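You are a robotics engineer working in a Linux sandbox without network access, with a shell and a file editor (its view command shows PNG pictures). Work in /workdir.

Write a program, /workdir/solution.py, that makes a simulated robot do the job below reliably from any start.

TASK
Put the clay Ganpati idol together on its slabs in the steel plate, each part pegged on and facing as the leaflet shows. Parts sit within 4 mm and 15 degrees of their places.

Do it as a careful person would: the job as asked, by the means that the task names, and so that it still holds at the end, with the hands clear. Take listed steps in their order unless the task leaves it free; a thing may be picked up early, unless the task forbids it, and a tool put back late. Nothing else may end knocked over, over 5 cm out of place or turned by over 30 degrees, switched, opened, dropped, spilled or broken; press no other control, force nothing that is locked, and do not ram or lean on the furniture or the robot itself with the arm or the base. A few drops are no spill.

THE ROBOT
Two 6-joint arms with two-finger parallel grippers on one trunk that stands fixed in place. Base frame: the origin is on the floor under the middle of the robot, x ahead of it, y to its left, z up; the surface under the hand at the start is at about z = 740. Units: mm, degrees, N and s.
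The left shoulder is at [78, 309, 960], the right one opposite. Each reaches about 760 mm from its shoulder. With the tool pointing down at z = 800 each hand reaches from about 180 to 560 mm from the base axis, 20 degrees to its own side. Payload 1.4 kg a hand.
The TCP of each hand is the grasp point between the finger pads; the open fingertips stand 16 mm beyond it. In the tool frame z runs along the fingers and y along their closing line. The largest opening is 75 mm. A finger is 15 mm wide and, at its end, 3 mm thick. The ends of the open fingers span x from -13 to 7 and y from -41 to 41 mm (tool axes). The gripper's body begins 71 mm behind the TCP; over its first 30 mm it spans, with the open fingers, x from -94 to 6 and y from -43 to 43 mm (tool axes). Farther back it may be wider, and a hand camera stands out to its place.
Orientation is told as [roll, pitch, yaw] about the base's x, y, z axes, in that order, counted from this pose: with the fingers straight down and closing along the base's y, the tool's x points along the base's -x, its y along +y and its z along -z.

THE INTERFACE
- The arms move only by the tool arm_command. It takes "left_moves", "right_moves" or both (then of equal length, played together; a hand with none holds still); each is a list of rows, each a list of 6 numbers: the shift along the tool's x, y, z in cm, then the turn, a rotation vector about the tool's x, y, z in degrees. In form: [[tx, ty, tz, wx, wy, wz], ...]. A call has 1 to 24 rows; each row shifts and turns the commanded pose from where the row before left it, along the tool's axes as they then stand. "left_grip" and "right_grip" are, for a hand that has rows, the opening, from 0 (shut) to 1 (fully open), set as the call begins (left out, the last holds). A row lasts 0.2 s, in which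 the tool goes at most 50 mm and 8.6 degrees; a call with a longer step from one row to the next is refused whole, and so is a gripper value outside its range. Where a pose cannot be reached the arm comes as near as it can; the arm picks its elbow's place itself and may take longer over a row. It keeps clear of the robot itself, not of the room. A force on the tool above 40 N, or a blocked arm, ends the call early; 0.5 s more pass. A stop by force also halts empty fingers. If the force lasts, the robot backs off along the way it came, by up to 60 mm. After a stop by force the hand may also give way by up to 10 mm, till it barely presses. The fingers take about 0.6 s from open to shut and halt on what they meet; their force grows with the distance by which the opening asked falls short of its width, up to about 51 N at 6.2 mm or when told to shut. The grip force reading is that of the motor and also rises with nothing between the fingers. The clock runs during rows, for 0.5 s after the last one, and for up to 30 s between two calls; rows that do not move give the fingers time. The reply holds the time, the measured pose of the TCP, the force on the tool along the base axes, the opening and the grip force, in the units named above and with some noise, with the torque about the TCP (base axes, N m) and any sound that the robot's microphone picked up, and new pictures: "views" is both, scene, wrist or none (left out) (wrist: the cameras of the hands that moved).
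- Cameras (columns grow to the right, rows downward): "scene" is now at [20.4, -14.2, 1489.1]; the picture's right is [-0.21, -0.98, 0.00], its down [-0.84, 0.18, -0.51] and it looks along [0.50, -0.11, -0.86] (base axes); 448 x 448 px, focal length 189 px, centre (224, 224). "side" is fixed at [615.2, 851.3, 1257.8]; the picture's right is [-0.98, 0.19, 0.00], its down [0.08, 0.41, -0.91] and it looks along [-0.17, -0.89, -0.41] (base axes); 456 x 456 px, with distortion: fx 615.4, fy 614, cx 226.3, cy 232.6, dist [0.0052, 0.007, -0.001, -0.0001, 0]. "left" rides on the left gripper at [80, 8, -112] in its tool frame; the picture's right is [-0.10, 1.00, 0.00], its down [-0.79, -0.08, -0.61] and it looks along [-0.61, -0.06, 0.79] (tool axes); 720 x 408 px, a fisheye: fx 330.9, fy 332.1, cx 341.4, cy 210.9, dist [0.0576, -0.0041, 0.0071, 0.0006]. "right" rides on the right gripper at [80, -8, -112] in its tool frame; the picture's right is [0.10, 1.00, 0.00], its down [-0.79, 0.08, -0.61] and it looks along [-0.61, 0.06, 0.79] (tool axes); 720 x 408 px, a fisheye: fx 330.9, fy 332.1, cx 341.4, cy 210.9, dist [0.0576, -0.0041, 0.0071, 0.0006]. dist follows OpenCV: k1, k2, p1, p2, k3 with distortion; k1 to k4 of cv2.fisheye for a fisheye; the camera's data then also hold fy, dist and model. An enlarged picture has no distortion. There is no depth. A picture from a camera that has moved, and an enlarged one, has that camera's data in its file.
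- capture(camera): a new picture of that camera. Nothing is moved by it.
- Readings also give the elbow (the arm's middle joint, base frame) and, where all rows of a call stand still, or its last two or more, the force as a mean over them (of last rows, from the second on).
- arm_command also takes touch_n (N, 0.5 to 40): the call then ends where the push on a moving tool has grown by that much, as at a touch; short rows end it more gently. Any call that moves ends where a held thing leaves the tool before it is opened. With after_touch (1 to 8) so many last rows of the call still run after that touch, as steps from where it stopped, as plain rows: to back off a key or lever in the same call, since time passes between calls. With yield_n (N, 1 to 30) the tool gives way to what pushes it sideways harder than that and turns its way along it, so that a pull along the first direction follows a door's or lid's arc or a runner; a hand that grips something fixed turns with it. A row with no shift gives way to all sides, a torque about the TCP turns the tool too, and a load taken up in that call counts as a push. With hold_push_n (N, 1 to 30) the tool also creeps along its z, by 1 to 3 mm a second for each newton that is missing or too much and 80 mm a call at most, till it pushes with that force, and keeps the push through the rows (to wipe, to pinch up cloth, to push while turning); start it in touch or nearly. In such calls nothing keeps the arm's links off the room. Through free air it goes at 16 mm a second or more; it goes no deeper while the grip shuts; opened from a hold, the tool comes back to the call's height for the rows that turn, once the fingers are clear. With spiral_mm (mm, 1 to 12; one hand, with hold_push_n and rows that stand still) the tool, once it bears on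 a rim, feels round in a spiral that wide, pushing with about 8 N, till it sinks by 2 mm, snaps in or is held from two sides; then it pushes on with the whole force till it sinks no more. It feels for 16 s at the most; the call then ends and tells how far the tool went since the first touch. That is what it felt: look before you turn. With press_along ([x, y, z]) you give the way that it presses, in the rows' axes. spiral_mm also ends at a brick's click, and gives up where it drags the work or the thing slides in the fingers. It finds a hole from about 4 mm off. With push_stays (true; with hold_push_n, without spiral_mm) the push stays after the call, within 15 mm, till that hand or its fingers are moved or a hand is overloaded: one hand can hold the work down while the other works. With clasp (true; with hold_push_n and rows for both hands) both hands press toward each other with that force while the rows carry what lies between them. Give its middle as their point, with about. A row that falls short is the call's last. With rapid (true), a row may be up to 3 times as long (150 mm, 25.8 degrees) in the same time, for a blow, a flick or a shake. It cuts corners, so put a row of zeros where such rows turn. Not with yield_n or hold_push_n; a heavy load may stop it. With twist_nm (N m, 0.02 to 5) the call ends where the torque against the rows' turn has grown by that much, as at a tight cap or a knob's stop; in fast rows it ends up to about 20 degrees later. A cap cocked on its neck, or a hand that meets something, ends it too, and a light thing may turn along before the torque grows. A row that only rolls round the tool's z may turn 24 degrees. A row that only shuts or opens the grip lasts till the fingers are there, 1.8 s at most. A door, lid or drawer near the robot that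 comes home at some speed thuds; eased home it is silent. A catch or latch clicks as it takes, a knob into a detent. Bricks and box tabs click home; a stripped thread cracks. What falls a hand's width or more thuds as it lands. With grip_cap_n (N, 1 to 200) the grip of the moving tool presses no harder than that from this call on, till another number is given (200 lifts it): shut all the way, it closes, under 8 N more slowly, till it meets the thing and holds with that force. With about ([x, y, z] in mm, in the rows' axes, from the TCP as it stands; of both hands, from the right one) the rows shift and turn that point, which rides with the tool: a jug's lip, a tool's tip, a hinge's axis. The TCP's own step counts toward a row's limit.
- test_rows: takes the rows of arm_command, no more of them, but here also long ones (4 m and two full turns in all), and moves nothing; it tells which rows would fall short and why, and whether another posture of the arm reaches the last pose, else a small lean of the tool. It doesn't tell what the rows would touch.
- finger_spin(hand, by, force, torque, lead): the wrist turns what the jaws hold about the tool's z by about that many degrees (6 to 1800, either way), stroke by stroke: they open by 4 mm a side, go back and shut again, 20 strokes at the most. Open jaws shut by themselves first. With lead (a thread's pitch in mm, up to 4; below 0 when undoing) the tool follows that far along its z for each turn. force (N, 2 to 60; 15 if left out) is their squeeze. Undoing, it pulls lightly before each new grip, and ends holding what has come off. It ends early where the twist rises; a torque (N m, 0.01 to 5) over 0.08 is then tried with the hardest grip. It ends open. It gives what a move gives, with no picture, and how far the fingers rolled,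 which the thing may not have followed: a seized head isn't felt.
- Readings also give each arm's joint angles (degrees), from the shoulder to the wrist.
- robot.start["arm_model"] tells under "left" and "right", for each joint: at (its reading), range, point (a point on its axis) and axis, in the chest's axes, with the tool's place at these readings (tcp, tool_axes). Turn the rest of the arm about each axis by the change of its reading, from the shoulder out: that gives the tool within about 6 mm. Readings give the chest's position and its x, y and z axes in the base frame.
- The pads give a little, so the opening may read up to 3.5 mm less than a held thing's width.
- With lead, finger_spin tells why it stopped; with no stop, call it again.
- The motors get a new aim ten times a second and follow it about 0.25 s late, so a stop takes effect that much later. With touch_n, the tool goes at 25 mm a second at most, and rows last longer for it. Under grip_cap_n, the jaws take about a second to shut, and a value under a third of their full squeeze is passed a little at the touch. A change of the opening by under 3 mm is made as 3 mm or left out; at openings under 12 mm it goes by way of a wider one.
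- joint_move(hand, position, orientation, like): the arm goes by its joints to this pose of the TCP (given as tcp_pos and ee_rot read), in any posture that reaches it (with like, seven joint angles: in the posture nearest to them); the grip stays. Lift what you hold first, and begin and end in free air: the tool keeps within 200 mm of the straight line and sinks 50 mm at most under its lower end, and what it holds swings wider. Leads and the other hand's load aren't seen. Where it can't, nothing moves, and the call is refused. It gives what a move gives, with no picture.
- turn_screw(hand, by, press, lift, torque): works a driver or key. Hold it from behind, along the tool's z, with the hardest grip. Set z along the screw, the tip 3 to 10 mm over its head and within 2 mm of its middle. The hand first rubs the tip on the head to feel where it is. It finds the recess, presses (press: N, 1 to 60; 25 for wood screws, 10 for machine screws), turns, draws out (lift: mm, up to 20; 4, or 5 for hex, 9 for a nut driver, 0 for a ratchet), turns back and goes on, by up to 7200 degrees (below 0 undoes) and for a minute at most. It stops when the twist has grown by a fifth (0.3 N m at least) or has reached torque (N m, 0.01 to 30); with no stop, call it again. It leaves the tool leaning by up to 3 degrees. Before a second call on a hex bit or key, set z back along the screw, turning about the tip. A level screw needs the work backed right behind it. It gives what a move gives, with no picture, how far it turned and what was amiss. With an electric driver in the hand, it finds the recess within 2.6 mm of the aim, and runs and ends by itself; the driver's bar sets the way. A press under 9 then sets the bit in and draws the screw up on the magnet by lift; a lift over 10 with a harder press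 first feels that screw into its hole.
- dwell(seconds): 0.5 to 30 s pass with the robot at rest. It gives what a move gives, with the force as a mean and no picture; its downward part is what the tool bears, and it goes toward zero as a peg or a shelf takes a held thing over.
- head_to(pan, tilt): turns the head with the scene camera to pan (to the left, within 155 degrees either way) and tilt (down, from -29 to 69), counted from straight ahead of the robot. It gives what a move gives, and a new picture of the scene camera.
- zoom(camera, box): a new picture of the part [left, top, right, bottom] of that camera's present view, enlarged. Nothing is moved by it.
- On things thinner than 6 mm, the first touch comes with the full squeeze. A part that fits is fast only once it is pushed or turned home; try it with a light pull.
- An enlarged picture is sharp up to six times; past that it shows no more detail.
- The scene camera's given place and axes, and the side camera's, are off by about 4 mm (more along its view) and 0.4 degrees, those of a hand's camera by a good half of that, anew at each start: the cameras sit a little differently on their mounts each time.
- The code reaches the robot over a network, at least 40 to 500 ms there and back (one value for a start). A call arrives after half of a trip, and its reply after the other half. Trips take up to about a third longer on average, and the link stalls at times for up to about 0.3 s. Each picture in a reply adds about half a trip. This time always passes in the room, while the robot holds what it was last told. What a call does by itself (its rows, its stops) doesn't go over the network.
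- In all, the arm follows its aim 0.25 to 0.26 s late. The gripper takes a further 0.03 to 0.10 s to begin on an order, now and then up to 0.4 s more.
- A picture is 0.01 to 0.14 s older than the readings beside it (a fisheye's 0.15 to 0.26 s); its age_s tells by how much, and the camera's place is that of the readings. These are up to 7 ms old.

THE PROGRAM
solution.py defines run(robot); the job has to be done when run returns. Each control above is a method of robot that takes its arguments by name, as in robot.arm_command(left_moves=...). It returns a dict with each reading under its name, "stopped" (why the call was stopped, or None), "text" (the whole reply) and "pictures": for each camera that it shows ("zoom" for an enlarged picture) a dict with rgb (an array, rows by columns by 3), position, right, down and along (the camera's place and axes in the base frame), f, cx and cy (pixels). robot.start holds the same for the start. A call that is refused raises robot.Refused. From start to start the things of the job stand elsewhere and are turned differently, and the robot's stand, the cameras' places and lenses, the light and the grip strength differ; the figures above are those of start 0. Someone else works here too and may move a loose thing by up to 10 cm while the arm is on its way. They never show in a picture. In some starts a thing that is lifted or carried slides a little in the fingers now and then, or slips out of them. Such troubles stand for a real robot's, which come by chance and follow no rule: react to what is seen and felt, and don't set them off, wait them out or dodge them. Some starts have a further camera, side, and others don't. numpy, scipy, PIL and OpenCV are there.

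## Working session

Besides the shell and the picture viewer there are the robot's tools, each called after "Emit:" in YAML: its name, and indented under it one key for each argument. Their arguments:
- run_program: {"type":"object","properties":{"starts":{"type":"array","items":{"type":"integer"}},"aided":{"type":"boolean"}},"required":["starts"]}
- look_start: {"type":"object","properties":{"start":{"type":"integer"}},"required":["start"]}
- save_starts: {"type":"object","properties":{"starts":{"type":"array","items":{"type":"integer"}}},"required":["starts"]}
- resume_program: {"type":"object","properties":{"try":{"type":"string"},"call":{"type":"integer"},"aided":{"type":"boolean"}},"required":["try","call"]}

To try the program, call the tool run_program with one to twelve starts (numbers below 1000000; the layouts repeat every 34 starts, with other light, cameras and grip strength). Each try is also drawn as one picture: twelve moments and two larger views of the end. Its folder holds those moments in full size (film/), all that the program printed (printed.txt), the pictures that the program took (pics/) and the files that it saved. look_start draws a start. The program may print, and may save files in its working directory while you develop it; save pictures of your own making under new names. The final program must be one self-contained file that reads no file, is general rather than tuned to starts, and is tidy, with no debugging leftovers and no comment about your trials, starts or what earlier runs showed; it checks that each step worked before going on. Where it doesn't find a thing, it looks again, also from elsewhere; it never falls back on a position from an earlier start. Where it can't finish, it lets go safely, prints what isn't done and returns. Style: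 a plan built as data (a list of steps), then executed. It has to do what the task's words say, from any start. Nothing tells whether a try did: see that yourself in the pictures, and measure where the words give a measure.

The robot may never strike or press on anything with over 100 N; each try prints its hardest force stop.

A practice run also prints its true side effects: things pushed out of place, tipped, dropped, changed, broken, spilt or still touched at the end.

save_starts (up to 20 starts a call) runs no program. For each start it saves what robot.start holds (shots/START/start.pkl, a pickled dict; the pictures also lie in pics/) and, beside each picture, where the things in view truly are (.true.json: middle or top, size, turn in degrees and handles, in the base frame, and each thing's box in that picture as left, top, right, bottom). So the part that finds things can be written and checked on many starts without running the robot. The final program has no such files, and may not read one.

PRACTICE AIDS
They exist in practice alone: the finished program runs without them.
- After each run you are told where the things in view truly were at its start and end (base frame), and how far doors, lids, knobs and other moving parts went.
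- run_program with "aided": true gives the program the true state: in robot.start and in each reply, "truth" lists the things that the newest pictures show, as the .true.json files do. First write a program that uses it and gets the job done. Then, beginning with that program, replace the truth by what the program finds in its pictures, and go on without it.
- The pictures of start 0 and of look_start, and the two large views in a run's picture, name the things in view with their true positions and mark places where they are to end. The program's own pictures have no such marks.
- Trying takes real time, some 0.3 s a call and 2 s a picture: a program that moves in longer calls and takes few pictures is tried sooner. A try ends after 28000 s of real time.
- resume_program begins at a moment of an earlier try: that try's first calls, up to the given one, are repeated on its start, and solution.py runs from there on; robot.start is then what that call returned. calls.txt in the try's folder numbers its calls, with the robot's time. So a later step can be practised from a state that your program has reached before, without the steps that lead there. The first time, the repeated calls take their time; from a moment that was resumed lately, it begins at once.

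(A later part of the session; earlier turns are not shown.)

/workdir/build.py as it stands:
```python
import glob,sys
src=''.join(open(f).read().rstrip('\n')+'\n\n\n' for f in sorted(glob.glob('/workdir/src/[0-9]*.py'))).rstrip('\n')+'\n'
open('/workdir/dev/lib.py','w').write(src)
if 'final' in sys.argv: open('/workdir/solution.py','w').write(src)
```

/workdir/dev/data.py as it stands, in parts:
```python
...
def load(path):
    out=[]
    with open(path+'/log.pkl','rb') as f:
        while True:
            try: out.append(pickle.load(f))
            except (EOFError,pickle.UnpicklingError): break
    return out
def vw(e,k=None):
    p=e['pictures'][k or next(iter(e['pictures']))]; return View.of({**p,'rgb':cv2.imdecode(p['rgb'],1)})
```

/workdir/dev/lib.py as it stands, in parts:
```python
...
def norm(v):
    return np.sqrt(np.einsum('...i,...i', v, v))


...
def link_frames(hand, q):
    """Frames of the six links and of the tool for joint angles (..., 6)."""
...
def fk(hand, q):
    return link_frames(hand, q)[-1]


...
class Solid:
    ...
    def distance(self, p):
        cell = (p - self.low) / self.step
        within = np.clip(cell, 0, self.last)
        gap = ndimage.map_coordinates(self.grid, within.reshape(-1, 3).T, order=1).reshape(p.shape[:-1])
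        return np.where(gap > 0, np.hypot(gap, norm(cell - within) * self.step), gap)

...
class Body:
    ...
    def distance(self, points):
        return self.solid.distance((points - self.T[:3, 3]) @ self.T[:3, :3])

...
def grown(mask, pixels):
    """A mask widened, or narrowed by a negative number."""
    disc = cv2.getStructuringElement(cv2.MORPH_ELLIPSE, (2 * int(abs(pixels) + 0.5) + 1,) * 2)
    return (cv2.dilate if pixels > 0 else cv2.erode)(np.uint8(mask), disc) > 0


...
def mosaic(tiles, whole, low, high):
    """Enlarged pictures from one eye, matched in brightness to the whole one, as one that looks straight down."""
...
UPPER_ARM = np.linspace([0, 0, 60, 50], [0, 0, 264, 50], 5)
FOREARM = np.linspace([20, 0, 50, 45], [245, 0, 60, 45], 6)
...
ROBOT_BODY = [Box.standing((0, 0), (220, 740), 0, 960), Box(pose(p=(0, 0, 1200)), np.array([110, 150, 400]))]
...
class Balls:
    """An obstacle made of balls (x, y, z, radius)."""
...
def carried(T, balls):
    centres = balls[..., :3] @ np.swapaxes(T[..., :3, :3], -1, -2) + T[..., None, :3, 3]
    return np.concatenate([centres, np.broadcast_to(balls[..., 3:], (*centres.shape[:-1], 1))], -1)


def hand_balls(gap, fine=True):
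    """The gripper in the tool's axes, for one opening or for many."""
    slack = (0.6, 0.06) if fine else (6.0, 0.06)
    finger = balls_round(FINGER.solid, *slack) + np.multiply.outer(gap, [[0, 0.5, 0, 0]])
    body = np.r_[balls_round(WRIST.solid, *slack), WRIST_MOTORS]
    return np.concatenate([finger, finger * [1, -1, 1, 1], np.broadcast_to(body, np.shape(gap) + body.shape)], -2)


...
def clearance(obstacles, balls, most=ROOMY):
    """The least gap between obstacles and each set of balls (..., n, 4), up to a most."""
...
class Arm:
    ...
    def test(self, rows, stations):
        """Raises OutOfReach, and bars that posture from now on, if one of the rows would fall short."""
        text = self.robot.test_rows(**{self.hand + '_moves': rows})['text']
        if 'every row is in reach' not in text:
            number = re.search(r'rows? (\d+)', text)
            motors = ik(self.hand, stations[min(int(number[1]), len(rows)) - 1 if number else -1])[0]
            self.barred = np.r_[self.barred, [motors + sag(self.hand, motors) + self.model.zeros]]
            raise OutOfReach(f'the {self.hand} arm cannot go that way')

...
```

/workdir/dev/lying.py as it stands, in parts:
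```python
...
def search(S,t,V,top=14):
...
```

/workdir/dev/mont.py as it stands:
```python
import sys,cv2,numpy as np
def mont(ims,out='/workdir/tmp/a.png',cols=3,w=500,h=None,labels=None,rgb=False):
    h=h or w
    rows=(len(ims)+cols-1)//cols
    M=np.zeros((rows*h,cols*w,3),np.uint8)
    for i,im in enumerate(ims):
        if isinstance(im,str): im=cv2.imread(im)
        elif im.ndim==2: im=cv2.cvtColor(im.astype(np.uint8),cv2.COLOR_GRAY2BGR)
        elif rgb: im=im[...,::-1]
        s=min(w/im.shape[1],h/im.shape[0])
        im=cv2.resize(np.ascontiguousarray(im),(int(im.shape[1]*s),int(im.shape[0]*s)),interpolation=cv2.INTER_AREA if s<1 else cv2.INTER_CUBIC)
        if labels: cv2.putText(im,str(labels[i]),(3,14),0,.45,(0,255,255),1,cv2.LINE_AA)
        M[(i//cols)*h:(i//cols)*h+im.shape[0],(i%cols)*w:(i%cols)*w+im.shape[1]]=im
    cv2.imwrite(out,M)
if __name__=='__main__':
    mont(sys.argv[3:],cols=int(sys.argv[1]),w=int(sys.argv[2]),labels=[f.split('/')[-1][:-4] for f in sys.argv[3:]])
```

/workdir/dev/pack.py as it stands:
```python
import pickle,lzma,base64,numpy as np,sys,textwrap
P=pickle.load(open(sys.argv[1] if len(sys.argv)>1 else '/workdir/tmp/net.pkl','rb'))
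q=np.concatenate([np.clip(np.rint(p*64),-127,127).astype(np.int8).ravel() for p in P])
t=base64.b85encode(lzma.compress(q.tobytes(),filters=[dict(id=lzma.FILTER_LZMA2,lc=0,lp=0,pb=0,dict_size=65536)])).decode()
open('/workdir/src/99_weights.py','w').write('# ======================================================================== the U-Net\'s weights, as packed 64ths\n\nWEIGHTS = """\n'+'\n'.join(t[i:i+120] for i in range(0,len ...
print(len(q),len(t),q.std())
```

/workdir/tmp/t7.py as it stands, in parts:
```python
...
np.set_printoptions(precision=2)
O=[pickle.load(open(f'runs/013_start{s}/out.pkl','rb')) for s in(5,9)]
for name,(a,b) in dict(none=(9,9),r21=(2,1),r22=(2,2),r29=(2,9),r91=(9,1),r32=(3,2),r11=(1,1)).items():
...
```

Emit:
run_program:
  starts: [2,8,9,11,12,16]

```text
start 2: the program ran to its end; ended at 87 s after 314 calls; force stops 0; side effects: none; picture: runs/014_start2/film.png
truly, at the start (base frame, mm): idol base middle [515.0, -148.0, 760.0], turned -92.0 degrees; belly ball middle [528.0, 90.0, 780.0], turned -90.0 degrees; chest piece middle [522.0, -430.0, 773.0], turned -82.0 degrees; right leg middle [388.0, 127.0, 769.0], turned 174.0 degrees; blessing arm middle [410.0, 274.0, 776.0], turned -93.0 degrees; bolster middle [392.0, 354.0, 751.0], turned 70.0 degrees; ear middle [545.0, 320.0, 745.0], turned 100.0 degrees; left leg middle [431.0, -367.0, 769.0], turned 94.0 degrees; open-handed arm middle [402.0, -481.0, 776.0], turned -90.0 degrees; bolster middle [490.0, -530.0, 763.0], turned -86.0 degrees; ear middle [565.0, -506.0, 773.0], turned 141.0 degrees; elephant head middle [688.0, 221.0, 769.0], turned -163.0 degrees; trunk middle [563.0, 211.0, 768.0], turned -152.0 degrees; crown middle [623.0,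 -360.0, 774.0], turned -90.0 degrees; little modak middle [371.0, -519.0, 763.0], turned -156.0 degrees; little mouse middle [472.0, 271.0, 761.0], turned -81.0 degrees
truly, at the end (base frame, mm): idol base middle [515.0, -148.0, 760.0], turned -92.0 degrees; belly ball middle [528.0, 90.0, 780.0], turned -90.0 degrees; chest piece middle [522.0, -430.0, 773.0], turned -82.0 degrees; right leg middle [388.0, 127.0, 769.0], turned 174.0 degrees; blessing arm middle [410.0, 274.0, 776.0], turned -93.0 degrees; bolster middle [392.0, 354.0, 751.0], turned 70.0 degrees; ear middle [545.0, 320.0, 745.0], turned 100.0 degrees; left leg middle [431.0, -367.0, 769.0], turned 94.0 degrees; open-handed arm middle [402.0, -481.0, 776.0], turned -90.0 degrees; bolster middle [490.0, -530.0, 763.0], turned -86.0 degrees; ear middle [565.0, -506.0, 773.0], turned 141.0 degrees; elephant head middle [688.0, 221.0, 769.0], turned -163.0 degrees; trunk middle [563.0, 211.0, 768.0], turned -152.0 degrees; crown middle [623.0, -360.0, 774.0], turned -90.0 degrees; little modak middle [371.0, -519.0, 763.0], turned -156.0 degrees; little mouse middle [472.0, 271.0, 761.0], turned -81.0 degrees

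start 8: the program ran to its end; ended at 160 s after 319 calls; force stops 0; side effects: none; picture: runs/014_start8/film.png
truly, at the start (base frame, mm): idol base middle [510.0, -90.0, 760.0], turned -89.0 degrees; belly ball middle [528.0, 140.0, 780.0], turned -90.0 degrees; chest piece middle [510.0, -377.0, 773.0], turned -124.0 degrees; right leg middle [370.0, 135.0, 769.0], turned -28.0 degrees; blessing arm middle [388.0, 360.0, 764.0], turned 134.0 degrees; bolster middle [357.0, 301.0, 763.0], turned -174.0 degrees; ear middle [539.0, 254.0, 773.0], turned 158.0 degrees; left leg middle [398.0, -356.0, 769.0], turned -76.0 degrees; open-handed arm middle [402.0, -431.0, 776.0], turned -90.0 degrees; bolster middle [492.0, -466.0, 763.0], turned -7.0 degrees; ear middle [555.0, -479.0, 773.0], turned 146.0 degrees; elephant head middle [648.0, 155.0, 778.0], turned 14.0 degrees; trunk middle [756.0, 282.0, 756.0], turned 123.0 degrees; crown middle [623.0, -310.0, 774.0], turned -90.0 degrees; little modak middle [442.0, -506.0, 763.0], turned -88.0 degrees; little mouse middle [461.0, 399.0, 749.0], turned 3.0 degrees
truly, at the end (base frame, mm): idol base middle [510.0, -90.0, 760.0], turned -89.0 degrees; belly ball middle [528.0, 140.0, 780.0], turned -90.0 degrees; chest piece middle [510.0, -377.0, 773.0], turned -124.0 degrees; right leg middle [370.0, 135.0, 769.0], turned -28.0 degrees; blessing arm middle [388.0, 360.0, 764.0], turned 134.0 degrees; bolster middle [357.0, 301.0, 763.0], turned -174.0 degrees; ear middle [539.0, 254.0, 773.0], turned 158.0 degrees; left leg middle [398.0, -356.0, 769.0], turned -76.0 degrees; open-handed arm middle [402.0, -431.0, 776.0], turned -90.0 degrees; bolster middle [492.0, -466.0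, 763.0], turned -7.0 degrees; ear middle [555.0, -479.0, 773.0], turned 146.0 degrees; elephant head middle [648.0, 155.0, 778.0], turned 14.0 degrees; trunk middle [756.0, 282.0, 756.0], turned 123.0 degrees; crown middle [623.0, -310.0, 774.0], turned -90.0 degrees; little modak middle [442.0, -506.0, 763.0], turned -88.0 degrees; little mouse middle [461.0, 399.0, 749.0], turned 3.0 degrees

start 9: the program ran to its end; ended at 139 s after 316 calls; force stops 0; side effects: none; picture: runs/014_start9/film.png
truly, at the start (base frame, mm): idol base middle [433.0, -140.0, 760.0], turned -90.0 degrees; belly ball middle [428.0, 90.0, 780.0], turned -90.0 degrees; chest piece middle [412.0, -381.0, 773.0], turned 6.0 degrees; right leg middle [290.0, 125.0, 769.0], turned -77.0 degrees; blessing arm middle [284.0, 232.0, 776.0], turned -67.0 degrees; bolster middle [400.0, 332.0, 751.0], turned 57.0 degrees; ear middle [268.0, 366.0, 745.0], turned 46.0 degrees; left leg middle [311.0, -376.0, 769.0], turned -95.0 degrees; open-handed arm middle [307.0, -471.0, 776.0], turned -89.0 degrees; bolster middle [406.0, -486.0, 763.0], turned -5.0 degrees; ear middle [483.0, -519.0, 773.0], turned -109.0 degrees; elephant head middle [539.0, 141.0, 778.0], turned 104.0 degrees; trunk middle [631.0, 272.0, 756.0], turned 132.0 degrees; crown middle [527.0, -346.0, 774.0], turned -89.0 degrees; little modak middle [331.0, -556.0, 763.0], turned 106.0 degrees; little mouse middle [411.0, 270.0, 761.0], turned 57.0 degrees
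truly, at the end (base frame, mm): idol base middle [433.0, -140.0, 760.0], turned -90.0 degrees; belly ball middle [428.0, 90.0, 780.0], turned -90.0 degrees; chest piece middle [412.0, -381.0, 773.0], turned 6.0 degrees; right leg middle [290.0, 125.0, 769.0], turned -77.0 degrees; blessing arm middle [284.0, 232.0, 776.0], turned -67.0 degrees; bolster middle [400.0, 332.0, 751.0], turned 57.0 degrees; ear middle [268.0, 366.0, 745.0], turned 46.0 degrees; left leg middle [311.0, -376.0, 769.0], turned -95.0 degrees; open-handed arm middle [307.0, -471.0, 776.0], turned -89.0 degrees; bolster middle [406.0, -486.0, 763.0], turned -5.0 degrees; ear middle [483.0, -519.0, 773.0], turned -109.0 degrees; elephant head middle [539.0, 141.0, 778.0], turned 104.0 degrees; trunk middle [631.0, 272.0, 756.0], turned 132.0 degrees; crown middle [527.0, -346.0, 774.0], turned -89.0 degrees; little modak middle [331.0, -556.0, 763.0], turned 106.0 degrees; little mouse middle [411.0, 270.0, 761.0], turned 57.0 degrees

start 11: the program ran to its end; ended at 121 s after 317 calls; force stops 0; side effects: none; picture: runs/014_start11/film.png
truly, at the start (base frame, mm): idol base middle [476.0, -238.0, 760.0], turned -90.0 degrees; belly ball middle [473.0, -8.0, 780.0], turned -88.0 degrees; chest piece middle [478.0, -485.0, 773.0], turned -78.0 degrees; right leg middle [315.0, -7.0, 769.0], turned -62.0 degrees; blessing arm middle [459.0, 125.0, 776.0], turned 151.0 degrees; bolster middle [335.0, 202.0, 757.0], turned -114.0 degrees; ear middle [478.0, 226.0, 745.0], turned 175.0 degrees; left leg middle [375.0, -498.0, 769.0], turned 121.0 degrees; open-handed arm middle [352.0, -581.0, 776.0], turned -90.0 degrees; bolster middle [503.0, -559.0, 763.0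], turned -164.0 degrees; ear middle [435.0, -625.0, 773.0], turned -9.0 degrees; elephant head middle [544.0, 104.0, 778.0], turned 105.0 degrees; trunk middle [633.0, 89.0, 750.0], turned 28.0 degrees; crown middle [666.0, -513.0, 762.0], turned -41.0 degrees; little modak middle [300.0, -683.0, 751.0], turned 174.0 degrees; little mouse middle [356.0, 145.0, 761.0], turned 12.0 degrees
truly, at the end (base frame, mm): idol base middle [476.0, -238.0, 760.0], turned -90.0 degrees; belly ball middle [473.0, -8.0, 780.0], turned -88.0 degrees; chest piece middle [478.0, -485.0, 773.0], turned -78.0 degrees; right leg middle [315.0, -7.0, 769.0], turned -62.0 degrees; blessing arm middle [459.0, 125.0, 776.0], turned 151.0 degrees; bolster middle [335.0, 202.0, 757.0], turned -114.0 degrees; ear middle [478.0, 226.0, 745.0], turned 175.0 degrees; left leg middle [375.0, -498.0, 769.0], turned 121.0 degrees; open-handed arm middle [352.0, -581.0, 776.0], turned -90.0 degrees; bolster middle [503.0, -559.0, 763.0], turned -164.0 degrees; ear middle [435.0, -625.0, 773.0], turned -9.0 degrees; elephant head middle [544.0, 104.0, 778.0], turned 105.0 degrees; trunk middle [633.0, 89.0, 750.0], turned 28.0 degrees; crown middle [666.0, -513.0, 762.0], turned -41.0 degrees; little modak middle [300.0, -683.0, 751.0], turned 174.0 degrees; little mouse middle [356.0, 145.0, 761.0], turned 12.0 degrees

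start 12: the program ran to its end; ended at 116 s after 317 calls; force stops 0; side effects: none; picture: runs/014_start12/film.png
truly, at the start (base frame, mm): idol base middle [524.0, -137.0, 760.0], turned -90.0 degrees; belly ball middle [525.0, 91.0, 780.0], turned -90.0 degrees; chest piece middle [508.0, -350.0, 773.0], turned 75.0 degrees; right leg middle [350.0, 164.0, 769.0], turned 153.0 degrees; blessing arm middle [438.0, 340.0, 764.0], turned -142.0 degrees; bolster middle [360.0, 338.0, 751.0], turned 13.0 degrees; ear middle [473.0, 244.0, 773.0], turned 176.0 degrees; left leg middle [392.0, -366.0, 769.0], turned 116.0 degrees; open-handed arm middle [398.0, -487.0, 776.0], turned -87.0 degrees; bolster middle [521.0, -467.0, 763.0], turned 3.0 degrees; ear middle [583.0, -516.0, 773.0], turned -164.0 degrees; elephant head middle [655.0, 131.0, 778.0], turned 21.0 degrees; trunk middle [751.0, 234.0, 756.0], turned 104.0 degrees; crown middle [735.0, -451.0, 762.0], turned -90.0 degrees; little modak middle [482.0, -555.0, 763.0], turned 177.0 degrees; little mouse middle [490.0, 188.0, 761.0], turned 73.0 degrees
truly, at the end (base frame, mm): idol base middle [524.0, -137.0, 760.0], turned -90.0 degrees; belly ball middle [525.0, 91.0, 780.0], turned -90.0 degrees; chest piece middle [508.0, -350.0, 773.0], turned 75.0 degrees; right leg middle [350.0, 164.0, 769.0], turned 153.0 degrees; blessing arm middle [438.0, 340.0, 764.0], turned -142.0 degrees; bolster middle [360.0, 338.0, 751.0], turned 13.0 degrees; ear middle [473.0, 244.0, 773.0], turned 176.0 degrees; left leg middle [392.0, -366.0, 769.0], turned 116.0 degrees; open-handed arm middle [398.0, -487.0, 776.0], turned -87.0 degrees; bolster middle [521.0, -467.0, 763.0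], turned 3.0 degrees; ear middle [583.0, -516.0, 773.0], turned -164.0 degrees; elephant head middle [655.0, 131.0, 778.0], turned 21.0 degrees; trunk middle [751.0, 234.0, 756.0], turned 104.0 degrees; crown middle [735.0, -451.0, 762.0], turned -90.0 degrees; little modak middle [482.0, -555.0, 763.0], turned 177.0 degrees; little mouse middle [490.0, 188.0, 761.0], turned 73.0 degrees

start 16: the program ran to its end; ended at 104 s after 319 calls; force stops 0; side effects: none; picture: runs/014_start16/film.png
truly, at the start (base frame, mm): idol base middle [417.0, -243.0, 760.0], turned -93.0 degrees; belly ball middle [408.0, -9.0, 780.0], turned -92.0 degrees; chest piece middle [380.0, -550.0, 773.0], turned -85.0 degrees; right leg middle [292.0, -18.0, 769.0], turned -13.0 degrees; blessing arm middle [266.0, 106.0, 776.0], turned 7.0 degrees; bolster middle [279.0, 263.0, 751.0], turned -135.0 degrees; ear middle [428.0, 155.0, 773.0], turned -17.0 degrees; left leg middle [294.0, -490.0, 769.0], turned 165.0 degrees; open-handed arm middle [302.0, -581.0, 776.0], turned -90.0 degrees; bolster middle [390.0, -630.0, 763.0], turned -86.0 degrees; ear middle [461.0, -583.0, 773.0], turned -70.0 degrees; elephant head middle [608.0, 103.0, 767.0], turned -113.0 degrees; trunk middle [600.0, -5.0, 746.0], turned 35.0 degrees; crown middle [523.0, -460.0, 774.0], turned -90.0 degrees; little modak middle [253.0, -657.0, 763.0], turned 33.0 degrees; little mouse middle [348.0, 161.0, 761.0], turned -125.0 degrees
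truly, at the end (base frame, mm): idol base middle [417.0, -243.0, 760.0], turned -93.0 degrees; belly ball middle [408.0, -9.0, 780.0], turned -92.0 degrees; chest piece middle [380.0, -550.0, 773.0], turned -85.0 degrees; right leg middle [292.0, -18.0, 769.0], turned -13.0 degrees; blessing arm middle [266.0, 106.0, 776.0], turned 7.0 degrees; bolster middle [279.0, 263.0, 751.0], turned -135.0 degrees; ear middle [428.0, 155.0, 773.0], turned -17.0 degrees; left leg middle [294.0, -490.0, 769.0], turned 165.0 degrees; open-handed arm middle [302.0, -581.0, 776.0], turned -90.0 degrees; bolster middle [390.0, -630.0, 763.0], turned -86.0 degrees; ear middle [461.0, -583.0, 773.0], turned -70.0 degrees; elephant head middle [608.0, 103.0, 767.0], turned -113.0 degrees; trunk middle [600.0, -5.0, 746.0], turned 35.0 degrees; crown middle [523.0, -460.0, 774.0], turned -90.0 degrees; little modak middle [253.0, -657.0, 763.0], turned 33.0 degrees; little mouse middle [348.0, 161.0, 761.0], turned -125.0 degrees
```

```bash
cd /workdir; tail -1 tmp/tr.txt; cat runs/014_start2/say.txt; python - <<'E'
import sys,glob,collections; sys.path.insert(0,'dev')
from data import *
O=[o for d in glob.glob('runs/014_*') for o in pickle.load(open(d+'/out.pkl','rb'))]
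bad=[o for o in O if 'every row' not in o[3]]; print(len(O),len(bad))
for o in bad[:3]: print(o[3][:500])
c=collections.Counter(re.sub(r'-?\d+(\.\d+)?','N',re.sub(r'(\d+, )+','',o[3]))[:170].replace('left','H').replace('right','H') for o in bad)
for k,v in c.most_common(8): print(v,k)
E
```

```text
9000 966s [0.0397 0.321 ]
20 t11 tiles 11
1620 206
left hand would fall short: row 22, 23, 24 (row 22: the arm would meet the robot's body; short by 2.0 mm and 4.0 degrees; no clear posture reaches the last pose from here; it does with the tool turned by [1.0, 0.0, -15.0] degrees about the base axes)
left hand would fall short: row 21, 22, 23, 24 (row 21: the arm would meet the robot's body; short by 4.0 mm and 2.0 degrees; no clear posture reaches the last pose from here)
left hand would fall short: row 16, 17, 18, 19, 20, 21, 22, 23, 24 (row 16: the arm would meet the robot's body; short by 7.0 mm and 4.0 degrees; no clear posture reaches the last pose from here)
96 H hand would fall short: row N (row N: the arm would meet the robot's body; short by N mm and N degrees; no clear posture reaches the last pose from here)
62 H hand would fall short: row N (row N: the arm would meet the robot's body; short by N mm and N degrees; no clear posture reaches the last pose from here; it does wit
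43 H hand would fall short: row N (row N: the arm would meet the robot's body; short by N mm and N degrees; no clear posture reaches the last pose from here; it does with
3 H hand would fall short: row N (row N: the arm would meet the robot's body; short by N mm and N degrees; another posture of the arm reaches the last pose)
1 H hand would fall short: row N (row N: the arm would meet the other arm; short by N mm and N degrees; no clear posture reaches the last pose from here; it does with th
1 H hand would fall short: row N (row N: the arm would meet the other arm; short by N mm and N degrees; no clear posture reaches the last pose from here; it does with t
```

```bash
cd /workdir; python dev/pack.py; python build.py; cat > tmp/sc.py <<'E'
import sys,glob,collections; sys.path.insert(0,'/workdir/dev')
from data import *
O=[o for d in glob.glob('runs/014_*') for o in pickle.load(open(d+'/out.pkl','rb'))]
good=[];bad=[]
for h,Q,_,t in O:
    Q=Q*([1,1,1,1,1,1] if h=='left' else [-1,1,1,1,-1,-1])
    if 'every row' in t: good+=list(Q[3::4])
    elif 'body' in t:
        k=int(re.search(r'row (\d+)',t)[1])-1; bad.append(Q[k]); good+=list(Q[:max(k-1,0)][::-2])
good=np.array(good); bad=np.array(bad); print(len(good),len(bad))
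def feats(Q):
    F=link_frames('left',Q); H=carried(F[6],hand_balls(75,False)); A=carried(F[2],FOREARM); U=carried(F[1],UPPER_ARM)
    own=np.array([Balls(u).distance(h[:,:3]).__sub__(h[:,3]).min() for u,h in zip(U,H)])
    Hf=carried(F[6],hand_balls(75,False)[:-2]); fore=np.array([Balls(u[:-1]).distance(h[:,:3]).__sub__(h[:,3]).min() for u,h in zip(A,Hf)])
    return np.c_[clearance(ROBOT_BODY,H,200),clearance(ROBOT_BODY[1:],A,200),clearance(ROBOT_BODY[1:],U,200),own,fore],H,A
if __name__=='__main__':
  fg,Hg,_=feats(good); fb,Hb,_=feats(bad)
  print(np.percentile(fg,[0,1,5,20],axis=0)); print(np.percentile(fb,[0,25,50,75,100],axis=0))
  for q,f in list(zip(bad,fb))[:40]: print(np.int32(q),np.int32(f),np.int32(fk('left',q)[:3,3]))
E
python tmp/sc.py
```

```text
37193 29715 8.359783880480084
10306 204
[[-132.7  -90.4  -88.9  -33.1  -16.1]
 [ -47.5  -37.3  -32.3   11.3    9.2]
 [  10.6    0.2    7.7   41.5   17.2]
 [  65.4   42.5   53.2   76.3   25.5]]
[[-110.8  -72.6  -84.4  -38.3   -4.8]
 [ -16.3   -0.8    6.2   21.9   20.6]
 [   5.5   52.5   68.1   61.8   28.3]
 [  31.9  123.8  101.3  101.9   33.7]
 [  60.3  200.   148.8  204.4   41.6]]
[ 41  64 131  70 -72   6] [ 48 200 148  -5  11] [251 259 857]
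[-64  10 123  50   5  48] [ -2 -24  40 109  29] [206 104 860]
[ 36  35 131  34 -52  17] [ 23 200 132  71  30] [278 305 792]
[-11  -1 159   2  22   4] [-5 92 96 61 41] [260 325 789]
[-38  14 145  49  40  39] [39 40 47 38 27] [222 335 864]
[ 24  23 141  14 -42   3] [ 33 200 118  85  37] [290 285 780]
[-73  47 121 -58  28  87] [-42 -20 -50 177  27] [ 314 -153  838]
[-67  49 101 -58 -11 -55] [ -3   8 -31 179  27] [ 231 -299  913]
[-59   6 135  84   9 102] [-37 -10  59  -3   9] [164 258 899]
[-75  35 137 -43  70 -94] [-59 -38 -56 132  26] [297 -49 832]
[-56  48 117  54  33  67] [ 26  56  -6 154  25] [275 204 778]
[  31   -3  138   75  -15 -111] [  3 131 100  13  15] [206 289 893]
[-57 -33 146  42  56   0] [-34   3 111 -11  29] [258 245 971]
[ 18 -38 166  34 -20 -82] [14 73 53 23 35] [226 251 855]
[-69  38 131 -23  69 -48] [-21  -9 -42 165  33] [319  25 780]
[-61  26 152  -3  47  88] [-45  -5 -18  99  38] [293 186 797]
[-66  53 120 -54  28  78] [  6  19 -33 179  28] [363 -95 772]
[ 17   4 147  37  33 103] [ 35 136 107  83  32] [200 476 847]
[-52  51 102  -6 -67 -90] [ 47  77   2 159  16] [ 194 -150  845]
[-61  20 137  -5  -1 -85] [-54 -15   0 136  41] [190 -44 785]
[-10 -15 137  57  49 -29] [ 2 93 99 -1 23] [230 384 938]
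[-50  11 137  41  19  22] [37 11 44 33 32] [220 216 824]
[-79  45  95  67  73  55] [-68 -47 -68 110   0] [289  -7 923]
[-25  46 132  74  57 -15] [ 35 144  63 -22  12] [204 378 889]
[ 24  43 136  44 -26 -65] [ 27 200 125 120  31] [204 245 770]
[-33  -6 150  64  60 -93] [-22  51  92  42  17] [205 351 888]
[ 18  18 134  50  32 -82] [ 51 178 112 116  28] [202 403 803]
[-60  54  82  79  46 -68] [ 18  47 -18 163  10] [290  86 808]
[-57  37 108  62   8  31] [ 45  31 -10  93  23] [218 138 810]
[-66  20 116  37  -5  78] [ -1 -28  -3 165  34] [220   3 823]
[-32 -33 136  59  44 -19] [ 25  55 106 -17  23] [243 310 977]
[-53  -4 156  33  51  89] [-42   5  87  63  31] [278 271 893]
[  9  23 139  43 -39  46] [  6 174 107  75  29] [197 239 800]
[-41 -19 155  12 -47  85] [-13  35  99  69  36] [191  61 883]
[ 35  58 103  77  11 -47] [ 47 200 141 103  14] [187 391 784]
[-56 -21 139  60  26 -26] [-17  -1 101 -14  23] [181 218 911]
[-58  26 117  59  19 -32] [-34   4  -9  70  25] [194 146 828]
[-40   0 142  29 -10  13] [12 37 87 46 36] [201 151 822]
[ -5 -18 154  48  70 -83] [29 99 99 51 23] [204 429 905]
[-62  22 122  18  34 -23] [ 10 -14  -6 157  38] [284  44 812]
```

```bash
cd /workdir; cat > tmp/sc2.py <<'E'
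from sc import *
from scipy.optimize import differential_evolution
good=good[(fk('left',good)[:,0,3]<420)]; good=good[::3]
Q=np.r_[good,bad]; y=np.r_[np.zeros(len(good)),np.ones(len(bad))]>0
f,H,A=feats(Q); U=carried(link_frames('left',Q)[1],UPPER_ARM); H=H[:,np.r_[0:len(H[0]):3,-1,-2]]; H[...,1]=abs(H[...,1]); 
def box(B,x,yy,z): 
    d=np.stack([B[...,0]-x,abs(B[...,1])-yy,B[...,2]-z],-1); return (norm(np.maximum(d,0))+np.minimum(d.max(-1),0)-B[...,3]).min(-1)
def gaps(p): return np.stack([box(H,*p[:3]),np.minimum(box(H,*p[3:6]),box(A,*p[3:6])),box(U,*p[3:6])+p[7],f[:,3]-p[6]],1)
def loss(p):
    g=gaps(p).min(1); return expit(g[y]/4).mean()+1.5*expit(-g[~y]/4).mean()
r=differential_evolution(loss,[(60,220),(250,450),(850,1050),(40,200),(50,250),(950,1600),(-40,40),(0,100)],maxiter=40,popsize=8,seed=0,polish=False)
print(r.x,r.fun); g=gaps(r.x); print(len(good),(g.min(1)[~y]<0).mean(),np.percentile(g.min(1)[y],[5,25,50,75,90,97,100]),np.bincount(g.argmin(1)[y]))
E
cd tmp; cd ..; PYTHONPATH=tmp python tmp/sc2.py
```

```text
Traceback (most recent call last):
  File "/workdir/tmp/sc2.py", line 1, in <module>
    from sc import *
  File "/workdir/tmp/sc.py", line 2, in <module>
    from data import *
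  File "/workdir/dev/data.py", line 2, in <module>
    from lib import *
  File "/workdir/dev/lib.py", line 9, in <module>
    import cv2
ModuleNotFoundError: No module named 'cv2'
```

```bash
cd /workdir; python tmp/sc2.py
```

```text
10306 204
[183.9 430.2 953.7  61.3 109.2 965.4   7.7  77.8] 0.23271944419899554
2525 0.08356435643564357 [-84.2 -51.9 -33.2 -17.3  -3.5  27.6  55.9] [187   0   0  17]
```

```bash
cd /workdir; cat > tmp/sv2.py <<'E'
from sv import *
def plan14(s):
    L=load(f'runs/014_start{s}'); w=[vw(e,'scene') for e in L if e['_tag']=='whole'][0]; T=[vw(e) for e in L if e['_tag']=='tile' and e['pictures']]
    return mosaic(T,w,(150,-800),(930,620))
if __name__=='__main__':
  ims=[]
  for s in (2,8,9,11,12,16):
    p=plan14(s); r,g,b=np.moveaxis(np.log(cv2.GaussianBlur(p.rgb,(0,0),1)+np.float32(8)),2,0); ink=cv2.morphologyEx(g,cv2.MORPH_BLACKHAT,np.ones((7,7),np.uint8))>.1
    im=p.rgb.copy(); im[ink]=(255,0,0); m=p.clay>.5; im[m&~grown(m,-2)]=(0,255,0); ims.append(cv2.resize(im,None,fx=.52,fy=.52,interpolation=cv2.INTER_AREA))
  cv2.imwrite('tmp/a.png',np.concatenate([np.concatenate(ims[i:i+2],1) for i in range(0,len(ims)-1,2)])[...,::-1])
E
python tmp/sv2.py
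```

```text
(no output)
```

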